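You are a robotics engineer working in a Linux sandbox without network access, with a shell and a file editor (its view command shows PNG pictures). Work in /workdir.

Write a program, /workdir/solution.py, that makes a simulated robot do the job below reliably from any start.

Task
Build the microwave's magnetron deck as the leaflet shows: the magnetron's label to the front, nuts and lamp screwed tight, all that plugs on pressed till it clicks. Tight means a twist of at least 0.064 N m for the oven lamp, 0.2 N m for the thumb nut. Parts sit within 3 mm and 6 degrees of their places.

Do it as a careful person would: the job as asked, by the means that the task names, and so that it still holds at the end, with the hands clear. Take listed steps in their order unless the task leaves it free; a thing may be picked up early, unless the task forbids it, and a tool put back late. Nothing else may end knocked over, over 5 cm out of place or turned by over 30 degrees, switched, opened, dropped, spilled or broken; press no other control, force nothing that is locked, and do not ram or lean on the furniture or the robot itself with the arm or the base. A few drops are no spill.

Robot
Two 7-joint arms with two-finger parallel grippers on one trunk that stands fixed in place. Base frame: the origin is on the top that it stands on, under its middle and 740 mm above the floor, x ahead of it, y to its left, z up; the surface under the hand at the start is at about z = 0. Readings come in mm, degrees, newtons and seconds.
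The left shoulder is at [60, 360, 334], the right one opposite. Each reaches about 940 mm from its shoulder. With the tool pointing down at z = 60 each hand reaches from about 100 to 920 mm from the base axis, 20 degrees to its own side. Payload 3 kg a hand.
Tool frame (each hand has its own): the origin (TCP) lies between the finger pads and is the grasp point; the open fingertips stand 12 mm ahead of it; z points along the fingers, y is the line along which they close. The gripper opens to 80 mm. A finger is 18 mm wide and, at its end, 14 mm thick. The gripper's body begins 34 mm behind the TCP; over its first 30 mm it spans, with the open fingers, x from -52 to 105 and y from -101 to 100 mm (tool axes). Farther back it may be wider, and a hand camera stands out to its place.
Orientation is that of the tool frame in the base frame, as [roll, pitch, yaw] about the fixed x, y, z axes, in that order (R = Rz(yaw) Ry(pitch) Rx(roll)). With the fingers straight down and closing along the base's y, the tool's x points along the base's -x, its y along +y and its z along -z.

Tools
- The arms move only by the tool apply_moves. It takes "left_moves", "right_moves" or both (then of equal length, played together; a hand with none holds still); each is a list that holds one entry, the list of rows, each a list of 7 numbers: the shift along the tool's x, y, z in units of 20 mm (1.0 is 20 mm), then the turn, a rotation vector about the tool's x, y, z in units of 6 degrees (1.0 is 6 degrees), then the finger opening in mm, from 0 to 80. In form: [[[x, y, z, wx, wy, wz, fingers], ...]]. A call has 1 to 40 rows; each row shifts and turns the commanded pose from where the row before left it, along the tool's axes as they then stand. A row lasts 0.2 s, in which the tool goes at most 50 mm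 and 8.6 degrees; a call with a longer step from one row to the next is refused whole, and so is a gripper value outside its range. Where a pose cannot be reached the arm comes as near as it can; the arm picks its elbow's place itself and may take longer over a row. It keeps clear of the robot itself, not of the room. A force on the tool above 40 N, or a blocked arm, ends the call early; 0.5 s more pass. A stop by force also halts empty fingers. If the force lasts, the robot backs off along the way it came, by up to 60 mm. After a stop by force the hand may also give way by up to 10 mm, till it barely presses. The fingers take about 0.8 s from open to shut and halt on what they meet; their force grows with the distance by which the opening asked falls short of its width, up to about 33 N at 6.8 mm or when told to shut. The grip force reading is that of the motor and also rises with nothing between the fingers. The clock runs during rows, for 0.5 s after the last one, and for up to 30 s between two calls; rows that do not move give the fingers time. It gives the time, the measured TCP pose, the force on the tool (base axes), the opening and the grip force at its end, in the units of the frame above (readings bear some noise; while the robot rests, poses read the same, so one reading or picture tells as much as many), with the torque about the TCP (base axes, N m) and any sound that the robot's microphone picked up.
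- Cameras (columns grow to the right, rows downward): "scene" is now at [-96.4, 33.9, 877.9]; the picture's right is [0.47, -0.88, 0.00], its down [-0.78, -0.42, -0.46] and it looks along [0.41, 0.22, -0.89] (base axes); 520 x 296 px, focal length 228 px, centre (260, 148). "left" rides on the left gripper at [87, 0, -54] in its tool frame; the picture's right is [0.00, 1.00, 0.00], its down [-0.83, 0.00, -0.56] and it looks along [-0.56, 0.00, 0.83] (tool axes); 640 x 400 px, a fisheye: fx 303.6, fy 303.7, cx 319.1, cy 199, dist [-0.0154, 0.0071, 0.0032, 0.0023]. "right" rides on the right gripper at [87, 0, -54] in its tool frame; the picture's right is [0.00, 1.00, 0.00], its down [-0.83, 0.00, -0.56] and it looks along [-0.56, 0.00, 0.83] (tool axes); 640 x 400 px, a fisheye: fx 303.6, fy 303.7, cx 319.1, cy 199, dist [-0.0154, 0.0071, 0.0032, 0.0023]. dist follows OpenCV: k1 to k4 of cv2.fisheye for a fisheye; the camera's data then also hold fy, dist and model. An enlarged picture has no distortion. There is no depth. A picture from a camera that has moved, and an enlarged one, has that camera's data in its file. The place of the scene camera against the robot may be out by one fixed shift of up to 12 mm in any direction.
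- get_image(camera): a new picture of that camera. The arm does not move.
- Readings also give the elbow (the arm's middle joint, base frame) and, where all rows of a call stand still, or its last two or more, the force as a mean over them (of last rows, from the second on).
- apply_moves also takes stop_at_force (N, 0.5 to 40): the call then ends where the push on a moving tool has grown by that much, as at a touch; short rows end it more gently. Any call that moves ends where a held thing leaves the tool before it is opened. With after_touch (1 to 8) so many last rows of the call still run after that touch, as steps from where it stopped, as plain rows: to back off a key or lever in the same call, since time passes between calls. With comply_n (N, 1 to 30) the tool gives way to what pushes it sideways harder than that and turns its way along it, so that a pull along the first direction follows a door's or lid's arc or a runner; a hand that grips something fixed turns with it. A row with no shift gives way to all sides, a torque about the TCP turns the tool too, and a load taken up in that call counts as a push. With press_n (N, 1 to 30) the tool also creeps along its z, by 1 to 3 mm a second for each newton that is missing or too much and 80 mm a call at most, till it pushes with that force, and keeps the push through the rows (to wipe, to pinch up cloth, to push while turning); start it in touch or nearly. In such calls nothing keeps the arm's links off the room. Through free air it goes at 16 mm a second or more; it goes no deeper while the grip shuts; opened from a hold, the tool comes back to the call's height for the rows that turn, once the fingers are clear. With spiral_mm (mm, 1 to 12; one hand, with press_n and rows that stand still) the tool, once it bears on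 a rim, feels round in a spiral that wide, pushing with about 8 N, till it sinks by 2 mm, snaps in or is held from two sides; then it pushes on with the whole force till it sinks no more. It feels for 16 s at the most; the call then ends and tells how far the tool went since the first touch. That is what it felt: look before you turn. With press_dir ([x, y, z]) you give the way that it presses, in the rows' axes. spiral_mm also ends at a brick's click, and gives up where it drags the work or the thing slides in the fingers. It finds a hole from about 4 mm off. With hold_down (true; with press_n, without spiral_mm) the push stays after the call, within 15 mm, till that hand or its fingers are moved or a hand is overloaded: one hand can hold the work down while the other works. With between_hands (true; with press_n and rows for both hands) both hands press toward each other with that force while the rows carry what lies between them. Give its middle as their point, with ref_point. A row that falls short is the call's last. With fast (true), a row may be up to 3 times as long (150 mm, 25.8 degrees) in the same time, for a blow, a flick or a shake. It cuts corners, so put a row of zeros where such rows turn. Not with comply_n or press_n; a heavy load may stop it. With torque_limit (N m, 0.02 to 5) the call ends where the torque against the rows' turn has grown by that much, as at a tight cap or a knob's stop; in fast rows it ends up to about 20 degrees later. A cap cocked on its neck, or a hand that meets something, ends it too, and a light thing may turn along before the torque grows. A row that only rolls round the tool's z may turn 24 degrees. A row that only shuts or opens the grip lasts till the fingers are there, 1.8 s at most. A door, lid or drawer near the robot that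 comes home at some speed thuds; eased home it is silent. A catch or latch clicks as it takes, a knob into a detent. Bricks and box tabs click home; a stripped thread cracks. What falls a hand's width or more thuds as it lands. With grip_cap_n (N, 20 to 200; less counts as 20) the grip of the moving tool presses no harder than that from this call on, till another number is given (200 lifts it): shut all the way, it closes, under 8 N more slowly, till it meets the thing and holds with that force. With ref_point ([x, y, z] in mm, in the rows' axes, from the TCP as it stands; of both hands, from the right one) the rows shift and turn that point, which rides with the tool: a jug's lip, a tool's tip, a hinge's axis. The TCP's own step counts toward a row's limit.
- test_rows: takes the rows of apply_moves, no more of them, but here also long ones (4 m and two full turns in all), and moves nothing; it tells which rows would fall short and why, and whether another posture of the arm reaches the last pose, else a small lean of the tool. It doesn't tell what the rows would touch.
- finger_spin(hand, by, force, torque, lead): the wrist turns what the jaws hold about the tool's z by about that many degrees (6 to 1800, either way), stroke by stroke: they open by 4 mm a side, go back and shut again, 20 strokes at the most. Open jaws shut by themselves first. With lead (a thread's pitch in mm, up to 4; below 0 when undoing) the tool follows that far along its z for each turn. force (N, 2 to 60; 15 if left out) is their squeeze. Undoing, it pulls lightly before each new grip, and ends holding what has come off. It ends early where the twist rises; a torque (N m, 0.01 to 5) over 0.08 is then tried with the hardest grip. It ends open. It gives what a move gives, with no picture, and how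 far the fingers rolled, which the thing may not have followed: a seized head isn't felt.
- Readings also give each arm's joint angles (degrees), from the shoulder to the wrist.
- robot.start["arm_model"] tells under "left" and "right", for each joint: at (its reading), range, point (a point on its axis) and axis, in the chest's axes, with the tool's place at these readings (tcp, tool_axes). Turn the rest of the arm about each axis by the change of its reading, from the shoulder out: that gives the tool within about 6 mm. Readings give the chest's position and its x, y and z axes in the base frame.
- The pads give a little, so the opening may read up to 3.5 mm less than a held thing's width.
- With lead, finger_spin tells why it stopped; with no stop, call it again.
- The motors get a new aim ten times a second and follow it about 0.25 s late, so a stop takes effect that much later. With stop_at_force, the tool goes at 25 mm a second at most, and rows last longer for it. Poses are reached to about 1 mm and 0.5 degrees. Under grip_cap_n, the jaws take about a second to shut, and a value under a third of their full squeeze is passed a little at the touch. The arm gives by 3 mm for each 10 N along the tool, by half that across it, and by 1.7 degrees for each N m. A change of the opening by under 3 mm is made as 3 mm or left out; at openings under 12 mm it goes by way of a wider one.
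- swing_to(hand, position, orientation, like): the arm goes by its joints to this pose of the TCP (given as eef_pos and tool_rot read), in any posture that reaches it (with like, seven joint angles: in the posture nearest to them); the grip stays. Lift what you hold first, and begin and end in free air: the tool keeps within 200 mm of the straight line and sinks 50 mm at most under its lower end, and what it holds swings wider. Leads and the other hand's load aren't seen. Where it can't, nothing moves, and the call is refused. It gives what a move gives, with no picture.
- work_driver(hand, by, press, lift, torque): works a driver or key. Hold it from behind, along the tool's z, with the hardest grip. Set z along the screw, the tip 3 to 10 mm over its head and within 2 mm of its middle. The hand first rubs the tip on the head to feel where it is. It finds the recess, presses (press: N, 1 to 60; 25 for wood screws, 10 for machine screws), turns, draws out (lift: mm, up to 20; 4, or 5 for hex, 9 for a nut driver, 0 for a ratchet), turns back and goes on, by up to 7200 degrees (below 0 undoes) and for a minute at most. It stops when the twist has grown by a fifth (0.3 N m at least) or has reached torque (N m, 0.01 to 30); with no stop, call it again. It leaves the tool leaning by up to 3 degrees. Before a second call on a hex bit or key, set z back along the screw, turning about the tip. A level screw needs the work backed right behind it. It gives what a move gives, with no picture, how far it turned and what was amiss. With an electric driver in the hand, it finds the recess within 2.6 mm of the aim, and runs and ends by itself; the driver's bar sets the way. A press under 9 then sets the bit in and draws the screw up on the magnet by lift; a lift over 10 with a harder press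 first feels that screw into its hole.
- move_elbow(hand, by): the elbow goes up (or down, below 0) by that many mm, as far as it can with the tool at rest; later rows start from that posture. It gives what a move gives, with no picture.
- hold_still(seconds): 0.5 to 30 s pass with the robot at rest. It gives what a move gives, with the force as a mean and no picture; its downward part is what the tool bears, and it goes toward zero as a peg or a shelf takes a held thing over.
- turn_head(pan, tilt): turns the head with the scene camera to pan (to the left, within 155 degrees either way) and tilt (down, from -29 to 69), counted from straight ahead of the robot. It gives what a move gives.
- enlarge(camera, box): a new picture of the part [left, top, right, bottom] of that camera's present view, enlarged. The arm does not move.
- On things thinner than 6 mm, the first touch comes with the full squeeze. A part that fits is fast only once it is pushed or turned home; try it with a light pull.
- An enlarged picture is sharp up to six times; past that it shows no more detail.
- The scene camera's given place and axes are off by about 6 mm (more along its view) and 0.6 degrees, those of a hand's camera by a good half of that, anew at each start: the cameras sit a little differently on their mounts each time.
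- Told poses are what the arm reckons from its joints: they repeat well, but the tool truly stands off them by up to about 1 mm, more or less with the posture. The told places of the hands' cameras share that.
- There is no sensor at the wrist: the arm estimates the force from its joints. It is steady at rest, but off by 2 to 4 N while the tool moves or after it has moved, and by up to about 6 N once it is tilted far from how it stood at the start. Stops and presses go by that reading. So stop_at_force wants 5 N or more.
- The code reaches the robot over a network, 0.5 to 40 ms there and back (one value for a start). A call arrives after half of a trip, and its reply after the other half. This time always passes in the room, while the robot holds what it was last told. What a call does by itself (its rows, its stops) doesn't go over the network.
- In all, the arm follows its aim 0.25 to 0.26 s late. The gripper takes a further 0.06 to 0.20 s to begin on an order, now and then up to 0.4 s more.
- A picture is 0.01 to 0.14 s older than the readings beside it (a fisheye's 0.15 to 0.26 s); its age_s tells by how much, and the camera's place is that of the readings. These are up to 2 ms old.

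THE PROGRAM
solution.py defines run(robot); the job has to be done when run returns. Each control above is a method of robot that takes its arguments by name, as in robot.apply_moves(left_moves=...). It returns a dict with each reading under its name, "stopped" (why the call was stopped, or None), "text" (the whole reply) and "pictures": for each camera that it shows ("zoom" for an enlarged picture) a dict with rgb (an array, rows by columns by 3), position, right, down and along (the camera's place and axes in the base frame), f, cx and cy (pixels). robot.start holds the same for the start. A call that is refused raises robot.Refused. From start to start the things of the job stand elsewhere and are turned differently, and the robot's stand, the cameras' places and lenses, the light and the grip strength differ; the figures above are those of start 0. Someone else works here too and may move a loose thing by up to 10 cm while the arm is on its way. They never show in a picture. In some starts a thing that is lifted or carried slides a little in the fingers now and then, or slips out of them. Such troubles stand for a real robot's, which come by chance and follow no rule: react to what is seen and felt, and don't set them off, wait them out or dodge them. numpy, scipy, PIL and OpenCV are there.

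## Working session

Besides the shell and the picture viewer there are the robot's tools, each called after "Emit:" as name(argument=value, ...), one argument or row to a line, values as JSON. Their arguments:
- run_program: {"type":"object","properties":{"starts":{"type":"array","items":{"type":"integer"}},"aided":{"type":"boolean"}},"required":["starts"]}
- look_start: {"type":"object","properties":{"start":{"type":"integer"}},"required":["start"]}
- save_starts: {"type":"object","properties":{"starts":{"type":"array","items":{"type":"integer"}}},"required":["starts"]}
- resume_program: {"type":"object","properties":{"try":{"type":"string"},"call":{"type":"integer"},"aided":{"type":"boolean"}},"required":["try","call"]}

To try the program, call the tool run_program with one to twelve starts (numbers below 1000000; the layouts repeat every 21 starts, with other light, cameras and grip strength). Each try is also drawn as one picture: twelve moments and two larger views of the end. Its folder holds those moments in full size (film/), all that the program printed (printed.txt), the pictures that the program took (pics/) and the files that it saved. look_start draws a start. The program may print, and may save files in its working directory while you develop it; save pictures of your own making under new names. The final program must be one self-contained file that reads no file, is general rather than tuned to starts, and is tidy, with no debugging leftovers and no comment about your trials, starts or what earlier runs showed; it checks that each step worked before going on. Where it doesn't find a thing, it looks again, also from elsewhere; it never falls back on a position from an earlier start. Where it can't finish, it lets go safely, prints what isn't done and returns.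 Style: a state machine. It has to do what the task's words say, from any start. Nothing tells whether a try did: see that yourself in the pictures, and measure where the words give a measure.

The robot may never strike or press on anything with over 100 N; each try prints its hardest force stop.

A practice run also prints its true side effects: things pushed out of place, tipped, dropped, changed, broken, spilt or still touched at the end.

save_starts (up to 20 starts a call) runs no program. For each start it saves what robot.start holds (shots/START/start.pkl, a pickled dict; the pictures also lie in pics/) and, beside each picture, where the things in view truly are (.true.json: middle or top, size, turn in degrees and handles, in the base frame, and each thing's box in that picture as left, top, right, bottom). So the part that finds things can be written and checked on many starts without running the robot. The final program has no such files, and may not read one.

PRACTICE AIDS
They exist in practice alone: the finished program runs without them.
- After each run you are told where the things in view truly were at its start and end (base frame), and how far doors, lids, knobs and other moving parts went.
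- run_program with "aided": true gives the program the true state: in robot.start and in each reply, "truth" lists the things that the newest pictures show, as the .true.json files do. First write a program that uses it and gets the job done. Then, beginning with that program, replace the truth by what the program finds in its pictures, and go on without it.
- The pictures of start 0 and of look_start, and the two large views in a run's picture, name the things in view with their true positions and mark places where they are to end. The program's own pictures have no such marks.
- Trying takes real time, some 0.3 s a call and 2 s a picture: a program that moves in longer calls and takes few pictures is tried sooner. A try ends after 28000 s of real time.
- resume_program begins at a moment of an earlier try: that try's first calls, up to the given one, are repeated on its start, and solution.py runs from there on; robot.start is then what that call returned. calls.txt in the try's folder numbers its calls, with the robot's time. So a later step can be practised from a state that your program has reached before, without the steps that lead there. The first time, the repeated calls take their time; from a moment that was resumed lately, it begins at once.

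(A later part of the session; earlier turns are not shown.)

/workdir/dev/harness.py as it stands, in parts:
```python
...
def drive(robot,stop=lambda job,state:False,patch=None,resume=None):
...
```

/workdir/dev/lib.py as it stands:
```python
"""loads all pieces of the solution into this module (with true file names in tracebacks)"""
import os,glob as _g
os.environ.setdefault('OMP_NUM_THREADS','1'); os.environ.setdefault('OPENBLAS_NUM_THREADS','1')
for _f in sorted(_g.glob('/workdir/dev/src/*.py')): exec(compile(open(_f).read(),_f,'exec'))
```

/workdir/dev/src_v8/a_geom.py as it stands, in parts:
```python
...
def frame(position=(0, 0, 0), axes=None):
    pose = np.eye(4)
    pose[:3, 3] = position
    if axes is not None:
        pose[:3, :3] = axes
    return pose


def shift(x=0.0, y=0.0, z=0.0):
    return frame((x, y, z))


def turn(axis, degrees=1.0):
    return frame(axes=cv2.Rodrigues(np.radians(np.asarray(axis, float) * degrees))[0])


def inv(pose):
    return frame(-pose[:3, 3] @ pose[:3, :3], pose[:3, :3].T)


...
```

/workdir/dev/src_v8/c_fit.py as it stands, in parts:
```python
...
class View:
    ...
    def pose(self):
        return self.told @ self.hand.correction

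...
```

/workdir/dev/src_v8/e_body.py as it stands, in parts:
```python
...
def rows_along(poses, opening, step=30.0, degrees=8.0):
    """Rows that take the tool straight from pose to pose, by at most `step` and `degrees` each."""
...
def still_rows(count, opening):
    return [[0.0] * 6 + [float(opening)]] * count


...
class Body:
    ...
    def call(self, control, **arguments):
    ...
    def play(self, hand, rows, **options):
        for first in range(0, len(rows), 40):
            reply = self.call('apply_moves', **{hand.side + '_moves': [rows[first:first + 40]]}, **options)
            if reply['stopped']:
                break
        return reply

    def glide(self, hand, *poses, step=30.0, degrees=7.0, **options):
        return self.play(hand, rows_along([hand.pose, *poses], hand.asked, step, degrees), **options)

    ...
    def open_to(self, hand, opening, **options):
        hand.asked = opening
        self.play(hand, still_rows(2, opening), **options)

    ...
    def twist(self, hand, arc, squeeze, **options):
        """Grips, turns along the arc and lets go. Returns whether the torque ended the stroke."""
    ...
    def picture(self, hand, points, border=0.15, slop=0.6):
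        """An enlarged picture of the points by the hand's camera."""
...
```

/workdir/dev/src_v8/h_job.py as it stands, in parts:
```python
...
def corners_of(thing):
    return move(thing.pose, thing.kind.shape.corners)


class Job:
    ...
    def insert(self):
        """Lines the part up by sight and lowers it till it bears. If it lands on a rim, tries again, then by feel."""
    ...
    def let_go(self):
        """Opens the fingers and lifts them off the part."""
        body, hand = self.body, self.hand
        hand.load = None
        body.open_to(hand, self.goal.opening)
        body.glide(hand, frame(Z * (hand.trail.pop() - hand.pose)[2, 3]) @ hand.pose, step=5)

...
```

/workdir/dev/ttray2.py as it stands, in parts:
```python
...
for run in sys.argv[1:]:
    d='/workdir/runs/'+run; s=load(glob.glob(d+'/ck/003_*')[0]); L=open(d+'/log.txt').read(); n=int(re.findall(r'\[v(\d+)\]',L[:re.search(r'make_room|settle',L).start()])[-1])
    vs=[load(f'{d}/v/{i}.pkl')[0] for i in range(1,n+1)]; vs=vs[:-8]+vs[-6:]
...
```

```bash
cd /workdir/dev; cat exp1.py | cut -c1-220 | tail -25; echo ----; cat exp3.py | cut -c1-220 | tail -30; echo ---; cat exp4.py | cut -c1-220| tail -30; ls ../runs | sed 's/_start.*//' | uniq -c | tr '\n' ' '; grep -l "finger_spin\|torque" ../runs/0[01]*/printed.txt | head
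```

```text
            stroke(lim,cap,1); print(tru())
    if abs(job.grip.lean)<1:
        b.glide(h,arc[len(arc)//2])
        for tq in (0.25,0.4) if nut else (0.08,):
            r=b.call('finger_spin',hand=h.side,by=15,torque=tq,lead=step.lead); print([l for l in r['text'].split('\n') if not l.startswith(('left_','right_','time_s','chest','head','truth'))],h.opening,tru())
    return True
def probe(robot,side,seed):
    j=Job(robot); b=j.body; j.rise(); out=[]; rnd=np.random.default_rng(seed); h=b.hands[side=='right']
    def row(a,c):
        c=inv(a)@c; return [*(c[:3,3]/20).tolist(),*(rotvec(c)/6).tolist(),40.0]
    at=lambda az,r,z:shift(60+r*np.cos(np.radians(az)),360+r*np.sin(np.radians(az)),z)
    n=0
    while n<70:
        az,yaw=rnd.uniform(-65,35),rnd.uniform(0,360); ps=h.arm.postures(at(az,280,240)@turn(Z,yaw)@DOWN)
        ps=ps[b.room(h).clearance(ps)>20] if len(ps) else ps
        if not len(ps): continue
        try: b.travel(h,ps[np.argmin(h.arm.strain(ps))])
        except Setback: continue
        n+=1
        for k in range(12):
            a,z=az+rnd.uniform(-12,12),rnd.choice([40,55,70,100,130,170]); R=turn(Z,yaw+rnd.uniform(-20,20))@DOWN@turn(Y,rnd.choice([0,0,0,-12,12,-24,24,-40,40]))
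            poses=[h.pose,at(a,300,240)@R]+[at(a,r,z)@R for r in range(300,109,-5)]
            r=robot.test_rows(**{h.side+'_moves':[[row(p,q) for p,q in zip(poses,poses[1:])]]})
            out.append((h.side,poses,r['text'].split('\ntruth')[0],h.joints.copy(),b.other(h).joints.copy()))
    pickle.dump(out,open('probe.pkl','wb'))
----
from lib import *
def probe(job):
    b,h,step=job.body,job.hand,job.step
    def tru():
        b.picture(h,corners_of(job.part),0.3); ts=[t for t in b.truth or [] if step.kind.name in t['name']]
        if not ts: return None
        t=min(ts,key=lambda t:np.linalg.norm(t['centre']-job.part.middle)); return t['centre'][2],t['yaw']
    def rd():
        ts=[]
        for _ in range(5): b.call('hold_still',seconds=0.5); ts.append(h.torque[2])
        return np.mean(ts),np.std(ts),h.pose
    axis,tool=frame(job.target[:3,3]),job.target@job.grip.tool; op=h.asked
    print('  PROBE',tru())
    for sense in (1,1,-1,1,1):
        arc=[axis@turn(Z,d*sense)@inv(axis)@tool for d in np.linspace(1,-1,7)*job.sway[1]]
        b.glide(h,arc[0]); b.open_to(h,0,grip_cap_n=step.kind.squeeze); g=b.reply[h.side+'_gripper_force']; a=rd()
        b.play(h,rows_along(arc,0)); c=rd(); b.open_to(h,op); d=rd()
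        print('  PROBE %d grip %.0f t %.2f %.2f(%.2f) %.2f turned %.1f spring %.2f'%(sense,g,a[0],c[0],c[1],d[0],rotvec(c[2]@inv(a[2]))[2],rotvec(d[2]@inv(c[2]))[2]),tru())
def patch(job):
    lg=job.let_go
    def let_go():
        if job.step.twist and job.step.fast and job.steps.index(job.step) in(6,7,17): probe(job)
        lg()
    job.let_go=let_go
---
    if ts:
        t=min(ts,key=lambda t:np.linalg.norm(t['centre']-job.part.middle)); return 'z%d y%d'%(t['centre'][2],t['yaw'])
def trial(job,limit,n=18,first=3):
    b,h=job.body,job.hand; axis,tool=frame(job.target[:3,3]),job.target@job.grip.tool; op=job.grip.width+3
    arc=[axis@turn(Z,d)@inv(axis)@tool for d in np.linspace(1,-1,n+1)*job.sway[1]]
    h.asked=op; b.play(h,still_rows(1,op)+rows_along([h.pose,arc[0]],op))
    r=b.play(h,rows_along(arc[:first+1],op)+rows_along(arc[first:],0),torque_limit=limit,grip_cap_n=job.step.kind.squeeze)
    b.open_to(h,op)
    return r['stopped'].split()[3] if r['stopped'] else '-'
def series(job,tag,limits,**k): print('  EXP',tag,' '.join('%.2f:%s'%(l,trial(job,l,**k)) for l in limits),tru(job))
def wipe(job,bite):
    b,h=job.body,job.hand; tool=job.target@job.grip.tool; side=unit(tool[:3,1]*[1,1,0]); al=np.cross(side,Z); b.open_to(h,job.grip.width+2.2)
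    P=lambda a,s:frame(al*a+side*s)@tool; b.glide(h,P(-4,0)); f0=h.force; b.glide(h,P(-4,-1.1-bite),step=1); out=['%.0f/%.0f'%((h.force-f0)@side,-(h.force-f0)@al)]
    for a in(-2,0,2,4):
        b.play(h,rows_along([P(a-2,-1.1-bite),P(a,-1.1-bite)],h.asked,1)); out.append('%.0f/%.0f'%((h.force-f0)@side,-(h.force-f0)@al))
    b.glide(h,P(4,0),tool); print('  EXP wipe',bite,*out,tru(job))
def slide(job,cap):
    b,h=job.body,job.hand; tool=shift(z=2)@job.target@job.grip.tool; op=h.asked; b.glide(h,tool); b.open_to(h,0,grip_cap_n=cap); z0,f0=h.pose[2,3],h.force[2]; out=[]
    for k in range(7):
        r=b.play(h,rows_along([tool,shift(z=-1.5)@tool],0,0.75)); out.append('%.1f/%.0f'%(z0-h.pose[2,3],h.force[2]-f0))
        if r['stopped'] or z0-h.pose[2,3]>3: break
    g=b.reply[h.side+'_gripper_force']; b.glide(h,tool); b.open_to(h,op); b.glide(h,job.target@job.grip.tool); print('  EXP slide g%.0f'%g,*out)
def patch(job):
    roll=job.roll
    def roll_():
        series(job,'loose',(.08,.08,.12,.12,.16,.16,.2,.2)); roll(); print('  EXP rolled',tru(job))
        wipe(job,1.5); wipe(job,3)
        series(job,'first',(.16,.16,.2,.2)); series(job,'tight',(.12,.16,.2,.2,.25,.25,.3,.3,.4,.4,.6,.6)); series(job,'fast',(.2,.2,.25,.25,.3,.3,.4,.4),n=10,first=1)
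        wipe(job,3); slide(job,20); job.rounds+=1; job.step.fast=True; job.let_go(); return job.check
    roll_.__name__='roll'; job.roll=roll_
      1 002       1 003       1 004       1 005       1 006       2 007       2 008       1 009      10 010       1 011       1 012       3 013       4 014       4 015       3 016       1 017       1 018       1 019       6 020       7 021       8 022       7 023       8 024       9 025      10 026       6 027      10 028      10 029       6 030      10 031 ../runs/003_start0/printed.txt
../runs/005_start0/printed.txt
```

```bash
cd /workdir/runs; grep -h "finger_spin\|fingers rolled\|twist" 00[3-9]*/{printed,log}.txt 01[0-3]*/log.txt 2>/dev/null | cut -c1-420 | head -14; echo; grep "PROBE\|EXP" 0[12]*/log.txt | cut -c1-210 | sed 's/\/log.txt//; s/\[v[0-9]*\]//g' | head -70
```

```text
024_start0:    PROBE (50.0, -173.0)
024_start0:    PROBE 1 grip 33 t -0.16 -0.13(0.04) -0.09 turned -11.8 spring 0.00 (50.0, -173.0)
024_start0:    PROBE 1 grip 33 t -0.11 -0.07(0.03) -0.01 turned -11.8 spring 0.00 (50.0, -173.0)
024_start0:    PROBE -1 grip 33 t -0.17 -0.06(0.01) -0.02 turned 11.9 spring 0.00 (51.0, -161.0)
024_start0:    PROBE 1 grip 33 t 0.07 -0.02(0.02) -0.04 turned -11.6 spring 0.00 (50.0, -172.0)
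024_start0:    PROBE 1 grip 33 t -0.22 -0.18(0.01) -0.24 turned -11.8 spring 0.00 (50.0, -172.0)
024_start0:    PROBE (34.0, -157.0)
024_start0:    PROBE 1 grip 33 t -0.12 -0.08(0.04) -0.04 turned -12.2 spring 0.00 (34.0, -157.0)
024_start0:    PROBE 1 grip 33 t -0.11 -0.07(0.04) -0.03 turned -12.1 spring 0.00 (34.0, -157.0)
024_start0:    PROBE -1 grip 33 t -0.11 -0.09(0.01) -0.01 turned 11.9 spring -0.00 (34.0, -146.0)
024_start0:    PROBE 1 grip 33 t -0.07 -0.04(0.04) -0.07 turned -11.6 spring 0.00 (34.0, -156.0)
024_start0:    PROBE 1 grip 33 t -0.01 0.13(0.03) 0.05 turned -11.6 spring 0.00 (34.0, -156.0)
024_start0:    PROBE None
024_start0:    PROBE 1 grip 19 t -0.21 -0.11(0.04) -0.15 turned -11.9 spring 0.00 None
024_start0:    PROBE 1 grip 18 t -0.32 -0.17(0.06) -0.24 turned -12.2 spring 0.00 None
024_start0:    PROBE -1 grip 19 t -0.24 -0.22(0.01) -0.24 turned 11.9 spring 0.00 None
024_start0:    PROBE 1 grip 18 t -0.32 -0.05(0.05) -0.11 turned -11.8 spring 0.00 None
024_start0:    PROBE 1 grip 19 t -0.07 -0.04(0.03) -0.11 turned -12.0 spring 0.00 None
024_start12:    PROBE (50.0, -52.0)
024_start12:    PROBE 1 grip 40 t 0.07 0.09(0.02) 0.00 turned -11.9 spring 0.00 (50.0, -52.0)
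024_start12:    PROBE 1 grip 40 t 0.10 0.05(0.07) -0.02 turned -12.1 spring 0.03 (50.0, -53.0)
024_start12:    PROBE -1 grip 40 t -0.09 -0.03(0.03) -0.01 turned 11.7 spring 0.00 (50.0, -41.0)
024_start12:    PROBE 1 grip 40 t 0.14 0.13(0.08) 0.08 turned -12.1 spring 0.00 (50.0, -51.0)
024_start12:    PROBE 1 grip 40 t 0.08 0.20(0.06) 0.15 turned -11.8 spring 0.00 (50.0, -52.0)
024_start12:    PROBE (34.0, 124.0)
024_start12:    PROBE 1 grip 40 t -0.14 0.11(0.06) -0.06 turned -11.7 spring 0.00 (34.0, 123.0)
024_start12:    PROBE 1 grip 40 t -0.16 0.22(0.10) -0.05 turned -11.8 spring -0.50 (34.0, 123.0)
024_start12:    PROBE -1 grip 40 t 0.10 -0.35(0.06) -0.23 turned 11.4 spring 0.00 (34.0, 124.0)
024_start12:    PROBE 1 grip 40 t -0.18 0.09(0.09) -0.06 turned -11.7 spring 0.00 (34.0, 123.0)
024_start12:    PROBE 1 grip 40 t -0.15 0.14(0.10) 0.04 turned -11.5 spring -0.50 (34.0, 123.0)
024_start13:    PROBE (50.0, -78.0)
024_start13:    PROBE 1 grip 30 t 0.06 0.47(0.03) 0.29 turned -11.7 spring -0.30 (50.0, -79.0)
024_start13:    PROBE 1 grip 30 t 0.02 0.23(0.08) 0.19 turned -11.8 spring -0.50 (50.0, -79.0)
024_start13:    PROBE -1 grip 29 t 0.20 0.07(0.08) 0.14 turned 11.7 spring 0.00 (50.0, -71.0)
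024_start13:    PROBE 1 grip 30 t 0.11 0.19(0.06) 0.05 turned -11.8 spring 0.10 (50.0, -77.0)
024_start13:    PROBE 1 grip 30 t 0.08 0.29(0.13) 0.13 turned -11.4 spring 0.13 (50.0, -78.0)
024_start13:    PROBE (34.0, -6.0)
024_start13:    PROBE 1 grip 30 t 0.03 0.12(0.04) 0.17 turned -11.8 spring 0.00 (34.0, -7.0)
024_start13:    PROBE 1 grip 30 t 0.08 0.22(0.05) 0.14 turned -11.9 spring 0.00 (34.0, -7.0)
024_start13:    PROBE -1 grip 30 t 0.13 0.11(0.02) 0.12 turned 11.5 spring -0.00 (34.0, 4.0)
024_start13:    PROBE 1 grip 30 t 0.03 0.12(0.04) 0.10 turned -11.6 spring 0.00 (34.0, -5.0)
024_start13:    PROBE 1 grip 30 t 0.05 0.10(0.03) -0.02 turned -12.0 spring 0.00 (34.0, -6.0)
024_start4:    PROBE (50.0, 62.0)
024_start4:    PROBE 1 grip 38 t 0.01 -0.09(0.09) -0.08 turned -12.2 spring 0.00 (50.0, 60.0)
024_start4:    PROBE 1 grip 38 t 0.18 0.16(0.04) -0.06 turned -12.2 spring 0.01 (50.0, 56.0)
024_start4:    PROBE -1 grip 38 t -0.05 0.35(0.09) 0.09 turned 12.2 spring 0.00 (50.0, 57.0)
024_start4:    PROBE 1 grip 38 t 0.05 0.15(0.02) 0.03 turned -12.0 spring 0.03 (50.0, 55.0)
024_start4:    PROBE 1 grip 38 t 0.11 0.11(0.06) 0.02 turned -12.1 spring -0.10 (50.0, 51.0)
024_start4:    PROBE (34.0, -63.0)
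024_start4:    PROBE 1 grip 38 t -0.08 0.13(0.07) 0.00 turned -11.6 spring -0.50 (34.0, -64.0)
024_start4:    PROBE 1 grip 38 t -0.07 0.14(0.05) -0.01 turned -11.5 spring -0.50 (34.0, -64.0)
024_start4:    PROBE -1 grip 38 t -0.05 -0.04(0.03) 0.03 turned 11.8 spring 0.00 (34.0, -56.0)
024_start4:    PROBE 1 grip 38 t -0.02 0.20(0.09) 0.03 turned -11.4 spring -0.50 (34.0, -62.0)
024_start4:    PROBE 1 grip 38 t 0.01 0.18(0.09) 0.04 turned -11.7 spring -0.50 (34.0, -63.0)
024_start8:    PROBE (50.0, -52.0)
024_start8:    PROBE 1 grip 31 t -0.10 -0.11(0.05) -0.10 turned -11.6 spring -0.20 (50.0, -52.0)
024_start8:    PROBE 1 grip 31 t -0.17 0.08(0.06) -0.03 turned -12.0 spring 0.00 (50.0, -53.0)
024_start8:    PROBE -1 grip 31 t 0.04 -0.13(0.02) -0.09 turned 12.1 spring 0.00 (50.0, -40.0)
024_start8:    PROBE 1 grip 31 t -0.10 -0.06(0.13) -0.12 turned -12.1 spring 0.03 (50.0, -51.0)
024_start8:    PROBE 1 grip 31 t -0.13 -0.01(0.08) -0.03 turned -11.8 spring 0.00 (50.0, -51.0)
024_start8:    PROBE (34.0, -58.0)
024_start8:    PROBE 1 grip 31 t -0.34 -0.05(0.03) -0.19 turned -11.8 spring 0.00 (34.0, -58.0)
024_start8:    PROBE 1 grip 31 t -0.31 0.05(0.08) -0.10 turned -11.9 spring 0.00 (34.0, -58.0)
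024_start8:    PROBE -1 grip 32 t 0.01 -0.24(0.05) -0.15 turned 11.4 spring 0.50 (34.0, -56.0)
024_start8:    PROBE 1 grip 31 t -0.15 -0.14(0.03) -0.22 turned -11.6 spring -0.50 (34.0, -57.0)
024_start8:    PROBE 1 grip 31 t -0.29 -0.08(0.04) -0.18 turned -11.6 spring 0.10 (34.0, -57.0)
024_start8:    PROBE None
024_start8:    PROBE 1 grip 18 t 0.01 0.16(0.06) 0.04 turned -11.8 spring -0.04 None
024_start8:    PROBE 1 grip 18 t -0.15 0.12(0.06) -0.00 turned -12.2 spring 0.00 None
024_start8:    PROBE -1 grip 18 t -0.04 -0.13(0.00) -0.11 turned 11.7 spring 0.00 None
```

```bash
cd /workdir/runs; grep "EXP" 02[5-8]*/log.txt | grep -v "loose\|rolled" | cut -c1-190 | sed 's/\/log.txt//; s/\[v[0-9]*\]//g; s/  */ /g' | head -64; grep -il "rolled\b.*degrees\|finger_spin" */calls.txt | head
```

```text
025_start0: EXP wipe 1.5 8/1 9/4 8/5 7/6 7/6 z51 y-119
025_start0: EXP wipe 3 8/1 10/3 8/6 10/7 10/7 z51 y-119
025_start0: EXP first 0.16:- 0.16:- 0.20:- 0.20:- z51 y-155
025_start0: EXP tight 0.12:- 0.16:- 0.20:- 0.20:- 0.25:- 0.25:- 0.30:- 0.30:- 0.40:- 0.40:- 0.60:- 0.60:- z51 y89
025_start0: EXP fast 0.20:- 0.20:- 0.25:- 0.25:- 0.30:- 0.30:- 0.40:- 0.40:- z51 y25
025_start0: EXP wipe 3 12/-1 12/4 11/9 8/9 8/7 z51 y23
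025_start0: EXP slide g20 0.0/1 0.0/4 0.1/10 0.2/14 2.0/14 2.4/16 4.3/14
025_start1: EXP wipe 1.5 4/-2 4/2 4/2 5/2 5/2 z50 y-45
025_start1: EXP wipe 3 5/1 5/4 5/4 6/2 5/2 z50 y-45
025_start1: EXP first 0.16:7 0.16:6 0.20:7 0.20:8 z50 y-45
025_start1: EXP tight 0.12:8 0.16:11 0.20:- 0.20:6 0.25:- 0.25:6 0.30:5 0.30:5 0.40:- 0.40:6 0.60:- 0.60:- z50 y-54
025_start1: EXP fast 0.20:4 0.20:4 0.25:- 0.25:5 0.30:4 0.30:4 0.40:6 0.40:4 z50 y-60
025_start1: EXP wipe 3 11/-1 11/6 11/5 10/3 12/5 z50 y-60
025_start1: EXP slide g20 0.0/3 0.1/6 0.3/11 1.2/12 2.3/12 3.7/13
025_start12: EXP wipe 1.5 4/-0 3/2 3/1 3/2 3/1 z43 y34
025_start12: EXP wipe 3 6/-1 6/2 6/5 7/5 7/5 z43 y33
025_start12: EXP first 0.16:7 0.16:11 0.20:6 0.20:7 z43 y30
025_start12: EXP tight 0.12:7 0.16:3 0.20:6 0.20:4 0.25:7 0.25:11 0.30:12 0.30:8 0.40:7 0.40:8 0.60:- 0.60:- z43 y30
025_start12: EXP fast 0.20:4 0.20:4 0.25:8 0.25:7 0.30:9 0.30:9 0.40:10 0.40:- z43 y30
025_start12: EXP wipe 3 6/-2 6/2 6/4 5/5 6/5 z43 y30
025_start12: EXP slide g19 0.0/5 0.0/14 0.1/18 0.4/26 1.4/27 2.3/27 4.3/25
025_start18: EXP wipe 1.5 4/-2 3/1 4/2 5/2 5/3 z35 y118
025_start18: EXP wipe 3 4/1 4/4 4/5 4/5 3/6 z35 y120
025_start18: EXP first 0.16:- 0.16:10 0.20:9 0.20:- z35 y106
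025_start18: EXP tight 0.12:11 0.16:- 0.20:- 0.20:- 0.25:- 0.25:- 0.30:- 0.30:- 0.40:- 0.40:- 0.60:- 0.60:- z35 y-6
025_start18: EXP fast 0.20:- 0.20:- 0.25:- 0.25:- 0.30:6 0.30:- 0.40:- 0.40:- z34 y-84
025_start18: EXP wipe 3 7/-2 5/3 6/5 6/5 4/5 z34 y-84
025_start18: EXP slide g19 0.0/2 0.0/6 0.0/8 0.5/10 1.4/11 2.4/12 2.9/16
025_start4: EXP wipe 1.5 1/0 2/2 3/3 3/3 3/3 None
025_start4: EXP wipe 3 2/-1 3/2 3/3 3/4 3/4 None
025_start4: EXP first 0.16:15 0.16:6 0.20:6 0.20:4 None
025_start4: EXP tight 0.12:9 0.16:7 0.20:4 0.20:6 0.25:6 0.25:7 0.30:7 0.30:6 0.40:9 0.40:7 0.60:- 0.60:- None
025_start4: EXP fast 0.20:4 0.20:4 0.25:- 0.25:4 0.30:- 0.30:- 0.40:- 0.40:4 None
025_start4: EXP wipe 3 5/-1 4/3 5/1 3/3 4/4 None
025_start4: EXP slide g18 0.0/2 0.0/4 0.0/9 0.0/11 0.0/14 0.0/16 0.0/18
025_start8: EXP wipe 1.5 6/0 8/2 7/3 7/3 8/4 z34 y-152
025_start8: EXP wipe 3 8/1 7/2 7/6 8/8 8/7 z34 y-162
025_start8: EXP first 0.16:- 0.16:12 0.20:- 0.20:11 z34 y-175
025_start8: EXP tight 0.12:9 0.16:14 0.20:13 0.20:14 0.25:6 0.25:- 0.30:- 0.30:- 0.40:17 0.40:- 0.60:- 0.60:- z34 y171
025_start8: EXP fast 0.20:4 0.20:4 0.25:4 0.25:- 0.30:- 0.30:- 0.40:- 0.40:- z34 y170
025_start8: EXP wipe 3 8/2 10/5 10/5 10/5 9/4 z34 y170
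025_start8: EXP slide g18 0.0/2 0.0/5 0.1/10 0.7/12 2.4/12 2.9/12 2.8/16
016_start5/calls.txt
018_start1/calls.txt
021_start1/calls.txt
021_start5/calls.txt
```

```bash
cd /workdir/runs; grep -h "finger_spin" 0*/texts.txt | cut -c1-420 | head -24; grep -n "stud" 029_start*/log.txt | cut -c1-200 | head -10
```

```text
196.20 finger_spin {'hand': 'right', 'by': 30, 'force': 15, 'torque': 0.08, 'lead': 2.8} | fingers rolled: 30.0 / strokes: 1
213.60 finger_spin {'hand': 'right', 'by': 120, 'force': 15, 'torque': 0.08, 'lead': 2.8} | fingers rolled: 120.0 / strokes: 3
243.60 finger_spin {'hand': 'right', 'by': 360, 'force': 15, 'torque': 0.08, 'lead': 2.8} | fingers rolled: 360.0 / strokes: 4
292.10 finger_spin {'hand': 'right', 'by': 720, 'force': 15, 'torque': 0.08, 'lead': 2.8} | fingers rolled: 556.0 / strokes: 6 / stopped: the twist at the wrist rose to the torque asked for
305.20 finger_spin {'hand': 'right', 'by': 720, 'force': 15, 'torque': 0.08, 'lead': 2.8} | fingers rolled: 2.0 / strokes: 2 / stopped: the twist at the wrist rose to the torque asked for
318.20 finger_spin {'hand': 'right', 'by': 720, 'force': 15, 'torque': 0.08, 'lead': 2.8} | fingers rolled: 2.0 / strokes: 2 / stopped: the twist at the wrist rose to the torque asked for
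331.20 finger_spin {'hand': 'right', 'by': 90, 'force': 15, 'torque': 0.08, 'lead': 2.8} | fingers rolled: 0.0 / strokes: 2 / stopped: the twist at the wrist rose to the torque asked for
400.80 finger_spin {'hand': 'left', 'by': 30, 'force': 15, 'torque': 0.25, 'lead': 1} | fingers rolled: 30.0 / strokes: 1
410.10 finger_spin {'hand': 'left', 'by': 120, 'force': 15, 'torque': 0.25, 'lead': 1} | fingers rolled: 120.0 / strokes: 2
446.60 finger_spin {'hand': 'left', 'by': 360, 'force': 15, 'torque': 0.25, 'lead': 1} | stopped: the force on the tool changed by as much as was asked; the commanded pose is now the measured one / fingers rolled: 110.0 / strokes: 2
453.20 finger_spin {'hand': 'left', 'by': 720, 'force': 15, 'torque': 0.25, 'lead': 1} | fingers rolled: 0.0 / strokes: 0 / stopped: the jaws are shut, and hold nothing
456.30 finger_spin {'hand': 'left', 'by': 720, 'force': 15, 'torque': 0.25, 'lead': 1} | fingers rolled: 0.0 / strokes: 0 / stopped: the jaws are shut, and hold nothing
459.40 finger_spin {'hand': 'left', 'by': 720, 'force': 15, 'torque': 0.25, 'lead': 1} | fingers rolled: 0.0 / strokes: 0 / stopped: the jaws are shut, and hold nothing
462.40 finger_spin {'hand': 'left', 'by': 90, 'force': 15, 'torque': 0.25, 'lead': 1} | fingers rolled: 0.0 / strokes: 0 / stopped: the jaws are shut, and hold nothing
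832.10 finger_spin {'hand': 'right', 'by': 15, 'torque': 0.25, 'lead': 1} | fingers rolled: 15.0 / strokes: 1
838.90 finger_spin {'hand': 'right', 'by': 15, 'torque': 0.4, 'lead': 1} | fingers rolled: 15.0 / strokes: 1
797.60 finger_spin {'hand': 'right', 'by': 15, 'torque': 0.08, 'lead': 2.8} | fingers rolled: 1.0 / strokes: 2 / stopped: the twist at the wrist rose to the torque asked for
029_start31/log.txt:5:  stud right 0 5.8 [32.9 -6.5 -0.5] [-15.   4. -11.] [43.4 -8.5  0.2] [-12.   2. -13.] [43.4 -8.5  0.3] [ -4.   5. -14.]
029_start31/log.txt:13:study 0 grommet t=182.30 real 399 cpu 45
029_start31/log.txt:14:  [v21]  [v22]  study 0.73 [0.4 1.1] [ 516. -260.    6.] [0. 0. 1.]
029_start31/log.txt:35:study 1 grommet t=253.60 real 512 cpu 59
029_start31/log.txt:36:  [v29]  [v30]  study 0.78 [1.7 1.2] [ 419. -330.    7.] [ 0. -0.  1.]
029_start31/log.txt:57:study 2 gasket t=321.90 real 653 cpu 70
029_start31/log.txt:58:  [v37]  [v38]  study 0.70 [0.4 0.1] [479. 270.  19.] [0. 0. 1.]
029_start31/log.txt:78:study 3 magnetron t=387.70 real 764 cpu 86
029_start31/log.txt:79:  [v45]  [v46]  study 0.58 [0.6 0. ] [308. 455.  65.] [-0.  0.  1.]
029_start31/log.txt:101:study 4 motor t=465.90 real 909 cpu 108
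```

```bash
cd /workdir/dev; cp /workdir/solution.py /workdir/dev/sol_031.py; cat > exp5.py <<'EOF'
from lib import *
def tru(job):
    b,h=job.body,job.hand; b.picture(h,corners_of(job.part),0.3); ts=[t for t in b.truth or [] if 'nut' in t['name']]
    if ts:
        t=min(ts,key=lambda t:np.linalg.norm(t['centre']-job.part.middle)); return '%.1f/%.1f'%(t['centre'][2],t['yaw'])
def arc_of(job,span=12,n=4,sense=1):
    axis,tool=frame(job.target[:3,3]),job.target@job.grip.tool
    return [axis@turn(Z,d*sense)@inv(axis)@tool for d in np.linspace(span/2,-span/2,n)]
def strokes(job,tag,count,cap=200,each=2,span=12,n=4,sense=1,**k):
    b,h=job.body,job.hand; out=[]
    for i in range(count):
        out.append('T' if b.twist(h,arc_of(job,span,n,sense),cap,**k) else '-')
        if i%each==each-1: out.append(tru(job))
    print('\n  EXP',tag,*out)
def slide(job,cap):
    b,h=job.body,job.hand; tool=shift(z=2)@job.target@job.grip.tool; op=h.asked; b.glide(h,tool); b.open_to(h,0,grip_cap_n=cap); b.play(h,still_rows(3,0)); z0,f0=h.pose[2,3],h.force[2]; out=[]
    for k in range(9):
        r=b.play(h,rows_along([tool,shift(z=-1.3)@tool],0,0.7)+still_rows(3,0)); out.append('%.1f/%.0f'%(z0-h.pose[2,3],h.force[2]-f0))
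        if r['stopped'] or z0-h.pose[2,3]>3: break
    g=b.reply[h.side+'_gripper_force']; b.open_to(h,op); b.glide(h,job.target@job.grip.tool); print('\n  EXP slide g%.1f'%g,*out)
def spin(job,tq,by=16,force=15):
    b,h=job.body,job.hand; b.glide(h,arc_of(job,by)[0]); b.open_to(h,job.grip.width+7)
    r=b.call('finger_spin',hand=h.side,by=by,torque=tq,lead=1,force=force)
    print('\n  EXP spin',tq,force,[l for l in r['text'].split('\n') if not l.startswith(('left','right','time_s','chest','head','truth'))],tru(job))
    b.open_to(h,job.grip.width+7); b.glide(h,job.target@job.grip.tool)
def impact(job,count,rate,first):
    b,h=job.body,job.hand; out=[]; op=h.asked
    for i in range(count):
        arc=arc_of(job,14,rate+1); b.play(h,rows_along([h.pose,arc[0]],op)); b.play(h,rows_along(arc[:first+1],op)+rows_along(arc[first:],0),grip_cap_n=200); b.open_to(h,op)
        if i%2: out.append(tru(job))
    print('\n  EXP impact',rate,*out)
def patch(job):
    def tighten():
        b,h=job.body,job.hand; b.open_to(h,job.grip.width+7); print('\n  EXP start lean',job.grip.lean,h.side,tru(job))
        strokes(job,'cap20',8,20)
        strokes(job,'full',8,200,torque_limit=0.2)
        slide(job,200); slide(job,20)
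        strokes(job,'more',6,200)
        strokes(job,'slow',3,200,1,n=19)
        strokes(job,'fast',4,200,2,n=2)
        impact(job,4,7,1)
        if job.grip.lean==0:
            for tq in(0.1,0.15,0.2,0.25): spin(job,tq)
            spin(job,0.2,force=60); spin(job,0.3,force=60)
        strokes(job,'back',2,200,1,sense=-1)
        strokes(job,'cap20',4,20,1)
        strokes(job,'full',4,200,1)
        job.rounds+=1; job.step.fast=True; job.let_go(); return job.check
    job.tighten=tighten
EOF
cat > /workdir/solution.py <<'EOF'
import sys,os; sys.path.insert(0,'/workdir/dev'); import harness, exp5
def patch(j):
    j.steps=[j.steps[i] for i in (0,1,4,7)]; exp5.patch(j); harness.lib.best_pull=lambda *a: harness.np.zeros(3)
def run(robot): harness.drive(robot, patch=patch)
EOF
```

```text
(no output)
```

Emit:
run_program(
  starts=[84,51],
  aided=true,
)

```text
start 84: the program ran to its end; ended at 958 s after 568 calls; force stops 1, the hardest at 40 N; side effects: none; picture: runs/032_start84/film.png
truly, at the start (base frame, mm): magnetron deck middle [280.0, 250.0, 30.0], turned -90.0 degrees; mesh gasket middle [455.0, 327.0, 19.0], turned -87.0 degrees; magnetron middle [211.0, 543.0, 65.0], turned -88.0 degrees; fan motor middle [304.0, -23.0, 27.0], turned -85.0 degrees; air duct middle [344.0, 691.0, 50.0], turned 165.0 degrees; capacitor middle [582.0, -136.0, 45.0], turned -12.0 degrees; rubber grommet middle [259.0, -274.0, 6.0], turned -171.0 degrees; thumb nut middle [264.0, -113.0, 16.0], turned -96.0 degrees; thumb nut middle [259.0, -169.0, 16.0], turned -96.0 degrees; thumb nut middle [324.0, -119.0, 16.0], turned -96.0 degrees; thumb nut middle [319.0, -175.0, 16.0], turned -96.0 degrees; thermal cutout middle [484.0, 223.0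, 10.0], turned 65.0 degrees; filter box lid middle [585.0, 523.0, 12.0], turned 38.0 degrees; blower wheel middle [232.0, 735.0, 14.0], turned 42.0 degrees; cartridge fuse middle [479.0, 65.0, 21.0], turned -90.0 degrees; power relay middle [484.0, 175.0, 19.0], turned -132.0 degrees
truly, at the end (base frame, mm): magnetron deck middle [280.0, 250.0, 30.0], turned -90.0 degrees; mesh gasket middle [455.0, 327.0, 19.0], turned -87.0 degrees; magnetron middle [211.0, 543.0, 65.0], turned -88.0 degrees; fan motor middle [279.0, 184.0, 50.0], turned -91.0 degrees; air duct middle [344.0, 691.0, 50.0], turned 165.0 degrees; capacitor middle [582.0, -136.0, 45.0], turned -12.0 degrees; rubber grommet middle [212.0, 184.0, 18.0], turned -50.0 degrees; thumb nut middle [211.0, 185.0, 34.0], turned -141.0 degrees; thermal cutout middle [484.0, 223.0, 10.0], turned 65.0 degrees; filter box lid middle [585.0, 523.0, 12.0], turned 38.0 degrees; blower wheel middle [232.0, 735.0, 14.0], turned 42.0 degrees; cartridge fuse middle [479.0, 65.0, 21.0], turned -90.0 degrees; power relay middle [484.0, 175.0, 19.0], turned -132.0 degrees; terminal boot middle [409.0, -121.0, 10.0], turned -101.0 degrees; oven lamp middle [438.0, 495.0, 20.0], turned 145.0 degrees; wednesday label roll middle [18.0, -1022.0, 34.0], turned 90.0 degrees

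start 51: the program ran to its end; ended at 914 s after 541 calls; force stops 0; side effects: none; picture: runs/032_start51/film.png
truly, at the start (base frame, mm): magnetron deck middle [307.0, 279.0, 30.0], turned -92.0 degrees; mesh gasket middle [478.0, 370.0, 19.0], turned -90.0 degrees; magnetron middle [308.0, 555.0, 65.0], turned -90.0 degrees; fan motor middle [154.0, -174.0, 27.0], turned 169.0 degrees; capacitor middle [285.0, -290.0, 45.0], turned -61.0 degrees; rubber grommet middle [430.0, -216.0, 6.0], turned 61.0 degrees; rubber grommet middle [415.0, -24.0, 6.0], turned 117.0 degrees; thumb nut middle [306.0, -109.0, 16.0], turned -87.0 degrees; thumb nut middle [309.0, -165.0, 16.0], turned -87.0 degrees; thumb nut middle [379.0, -118.0, 16.0], turned 81.0 degrees; thumb nut middle [369.0, -162.0, 16.0], turned -87.0 degrees; thermal cutout middle [508.0, 680.0, 10.0], turned -75.0 degrees; filter box lid middle [478.0, 445.0, 20.0], turned -90.0 degrees; blower wheel middle [405.0, 662.0, 14.0], turned -97.0 degrees; cartridge fuse middle [479.0, 65.0, 21.0], turned -90.0 degrees; power relay middle [90.0, 230.0, 14.0], turned -11.0 degrees
truly, at the end (base frame, mm): magnetron deck middle [307.0, 278.0, 30.0], turned -92.0 degrees; mesh gasket middle [478.0, 370.0, 19.0], turned -90.0 degrees; magnetron middle [308.0, 555.0, 65.0], turned -90.0 degrees; fan motor middle [306.0, 213.0, 50.0], turned -92.0 degrees; capacitor middle [285.0, -290.0, 45.0], turned -61.0 degrees; rubber grommet middle [237.0, 215.0, 18.0], turned -180.0 degrees; thumb nut middle [237.0, 216.0, 34.0], turned -131.0 degrees; thermal cutout middle [508.0, 680.0, 10.0], turned -75.0 degrees; filter box lid middle [478.0, 445.0, 20.0], turned -90.0 degrees;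 blower wheel middle [405.0, 662.0, 14.0], turned -97.0 degrees; cartridge fuse middle [479.0, 65.0, 21.0], turned -90.0 degrees; power relay middle [90.0, 230.0, 14.0], turned -11.0 degrees; terminal boot middle [100.0, 150.0, 10.0], turned -138.0 degrees; oven lamp middle [478.0, 570.0, 35.0], turned -90.0 degrees; wednesday label roll middle [18.0, -1022.0, 34.0], turned 90.0 degrees; friday label roll middle [18.0, -1078.0, 34.0], turned 90.0 degrees
```

```bash
cd /workdir; cp dev/sol_031.py solution.py; ls runs | tail -15; for s in 84 51; do echo == $s; grep "EXP" runs/032_start$s/log.txt | cut -c1-260; done
```

```text
030_start53
030_start57
030_start59
031_start100
031_start20
031_start84
031_start85
031_start88
031_start89
031_start90
031_start92
031_start96
031_start97
032_start51
032_start84
== 84
  EXP start lean 0 right 34.0/-126.0
  EXP cap20 - - 34.0/-133.0 - - 34.0/-134.0 - - 34.0/-134.0 - - 34.0/-135.0
  EXP full T T 34.0/-134.0 T T 34.0/-134.0 T T 34.0/-133.0 T T 34.0/-133.0
  EXP slide g25.1 0.0/5 0.0/7 0.0/11 0.0/14 0.0/15 0.0/18 0.4/20 2.0/0
  EXP slide g18.6 0.0/4 0.0/7 0.0/7 0.0/13 0.1/15 0.2/18 3.0/15 3.0/14 3.0/20
  EXP more - - 34.0/-136.0 - - 34.0/-137.0 - - 34.0/-138.0
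  EXP slow - 34.0/-138.0 - 34.0/-139.0 - 34.0/-139.0
  EXP fast - - 34.0/-140.0 - - 34.0/-140.0
  EXP impact 7 34.0/-140.0 34.0/-141.0
  EXP spin 0.1 15 ['stops so far: 1, the hardest at 40 N', 'fingers rolled: 6.0', 'strokes: 2', 'stopped: the twist at the wrist rose to the torque asked for'] 34.0/-141.0
  EXP spin 0.15 15 ['stops so far: 1, the hardest at 40 N', 'fingers rolled: 1.0', 'strokes: 2', 'stopped: the twist at the wrist rose to the torque asked for'] 34.0/-141.0
  EXP spin 0.2 15 ['stops so far: 1, the hardest at 40 N', 'fingers rolled: 1.0', 'strokes: 2', 'stopped: the twist at the wrist rose to the torque asked for'] 34.0/-141.0
  EXP spin 0.25 15 ['stops so far: 1, the hardest at 40 N', 'fingers rolled: 16.0', 'strokes: 2'] 34.0/-141.0
  EXP spin 0.2 60 ['stops so far: 1, the hardest at 40 N', 'fingers rolled: 1.0', 'strokes: 2', 'stopped: the twist at the wrist rose to the torque asked for'] 34.0/-141.0
  EXP spin 0.3 60 ['stops so far: 1, the hardest at 40 N', 'fingers rolled: 16.0', 'strokes: 1'] 34.0/-141.0
  EXP back - 34.0/-140.0 - 34.0/-140.0
  EXP cap20 - 34.0/-140.0 - 34.0/-140.0 - 34.0/-140.0 - 34.0/-140.0
  EXP full - 34.0/-140.0 - 34.0/-140.0 - 34.0/-140.0 - 34.0/-141.0
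== 51
  EXP start lean 0 right 34.0/-111.0
  EXP cap20 - - 34.0/-112.0 - - 34.0/-112.0 - - 34.0/-112.0 - - 34.0/-112.0
  EXP full T - 34.0/-112.0 - - 34.0/-113.0 - - 34.0/-114.0 - - 34.0/-115.0
  EXP slide g33.3 0.0/1 0.0/3 0.1/6 0.1/9 0.1/13 0.6/14 1.5/15 2.6/15 2.7/18
  EXP slide g17.1 0.0/-0 0.0/1 0.1/5 0.1/8 1.2/9 2.2/10 2.2/14 2.2/16 2.2/18
  EXP more - - 34.0/-113.0 - - 34.0/-116.0 - - 34.0/-118.0
  EXP slow - 34.0/-119.0 - 34.0/-120.0 - 34.0/-122.0
  EXP fast - - 34.0/-123.0 - - 34.0/-127.0
  EXP impact 7 34.0/-128.0 34.0/-129.0
  EXP spin 0.1 15 ['fingers rolled: 1.0', 'strokes: 2', 'stopped: the twist at the wrist rose to the torque asked for'] 34.0/-129.0
  EXP spin 0.15 15 ['fingers rolled: 1.0', 'strokes: 2', 'stopped: the twist at the wrist rose to the torque asked for'] 34.0/-129.0
  EXP spin 0.2 15 ['fingers rolled: 16.0', 'strokes: 2'] 34.0/-129.0
  EXP spin 0.25 15 ['fingers rolled: 16.0', 'strokes: 1'] 34.0/-129.0
  EXP spin 0.2 60 ['fingers rolled: 1.0', 'strokes: 2', 'stopped: the twist at the wrist rose to the torque asked for'] 34.0/-129.0
  EXP spin 0.3 60 ['fingers rolled: 1.0', 'strokes: 2', 'stopped: the twist at the wrist rose to the torque asked for'] 34.0/-129.0
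  EXP back - 34.0/-129.0 - 34.0/-129.0
  EXP cap20 - 34.0/-129.0 - 34.0/-129.0 - 34.0/-129.0 - 34.0/-129.0
  EXP full - 34.0/-130.0 - 34.0/-130.0 - 34.0/-130.0 - 34.0/-131.0
```

```bash
cd /workdir; cat dev/exp5.py
```

```text
from lib import *
def tru(job):
    b,h=job.body,job.hand; b.picture(h,corners_of(job.part),0.3); ts=[t for t in b.truth or [] if 'nut' in t['name']]
    if ts:
        t=min(ts,key=lambda t:np.linalg.norm(t['centre']-job.part.middle)); return '%.1f/%.1f'%(t['centre'][2],t['yaw'])
def arc_of(job,span=12,n=4,sense=1):
    axis,tool=frame(job.target[:3,3]),job.target@job.grip.tool
    return [axis@turn(Z,d*sense)@inv(axis)@tool for d in np.linspace(span/2,-span/2,n)]
def strokes(job,tag,count,cap=200,each=2,span=12,n=4,sense=1,**k):
    b,h=job.body,job.hand; out=[]
    for i in range(count):
        out.append('T' if b.twist(h,arc_of(job,span,n,sense),cap,**k) else '-')
        if i%each==each-1: out.append(tru(job))
    print('\n  EXP',tag,*out)
def slide(job,cap):
    b,h=job.body,job.hand; tool=shift(z=2)@job.target@job.grip.tool; op=h.asked; b.glide(h,tool); b.open_to(h,0,grip_cap_n=cap); b.play(h,still_rows(3,0)); z0,f0=h.pose[2,3],h.force[2]; out=[]
    for k in range(9):
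        r=b.play(h,rows_along([tool,shift(z=-1.3)@tool],0,0.7)+still_rows(3,0)); out.append('%.1f/%.0f'%(z0-h.pose[2,3],h.force[2]-f0))
        if r['stopped'] or z0-h.pose[2,3]>3: break
    g=b.reply[h.side+'_gripper_force']; b.open_to(h,op); b.glide(h,job.target@job.grip.tool); print('\n  EXP slide g%.1f'%g,*out)
def spin(job,tq,by=16,force=15):
    b,h=job.body,job.hand; b.glide(h,arc_of(job,by)[0]); b.open_to(h,job.grip.width+7)
    r=b.call('finger_spin',hand=h.side,by=by,torque=tq,lead=1,force=force)
    print('\n  EXP spin',tq,force,[l for l in r['text'].split('\n') if not l.startswith(('left','right','time_s','chest','head','truth'))],tru(job))
    b.open_to(h,job.grip.width+7); b.glide(h,job.target@job.grip.tool)
def impact(job,count,rate,first):
    b,h=job.body,job.hand; out=[]; op=h.asked
    for i in range(count):
        arc=arc_of(job,14,rate+1); b.play(h,rows_along([h.pose,arc[0]],op)); b.play(h,rows_along(arc[:first+1],op)+rows_along(arc[first:],0),grip_cap_n=200); b.open_to(h,op)
        if i%2: out.append(tru(job))
    print('\n  EXP impact',rate,*out)
def patch(job):
    def tighten():
        b,h=job.body,job.hand; b.open_to(h,job.grip.width+7); print('\n  EXP start lean',job.grip.lean,h.side,tru(job))
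        strokes(job,'cap20',8,20)
        strokes(job,'full',8,200,torque_limit=0.2)
        slide(job,200); slide(job,20)
        strokes(job,'more',6,200)
        strokes(job,'slow',3,200,1,n=19)
        strokes(job,'fast',4,200,2,n=2)
        impact(job,4,7,1)
        if job.grip.lean==0:
            for tq in(0.1,0.15,0.2,0.25): spin(job,tq)
            spin(job,0.2,force=60); spin(job,0.3,force=60)
        strokes(job,'back',2,200,1,sense=-1)
        strokes(job,'cap20',4,20,1)
        strokes(job,'full',4,200,1)
        job.rounds+=1; job.step.fast=True; job.let_go(); return job.check
    job.tighten=tighten
```

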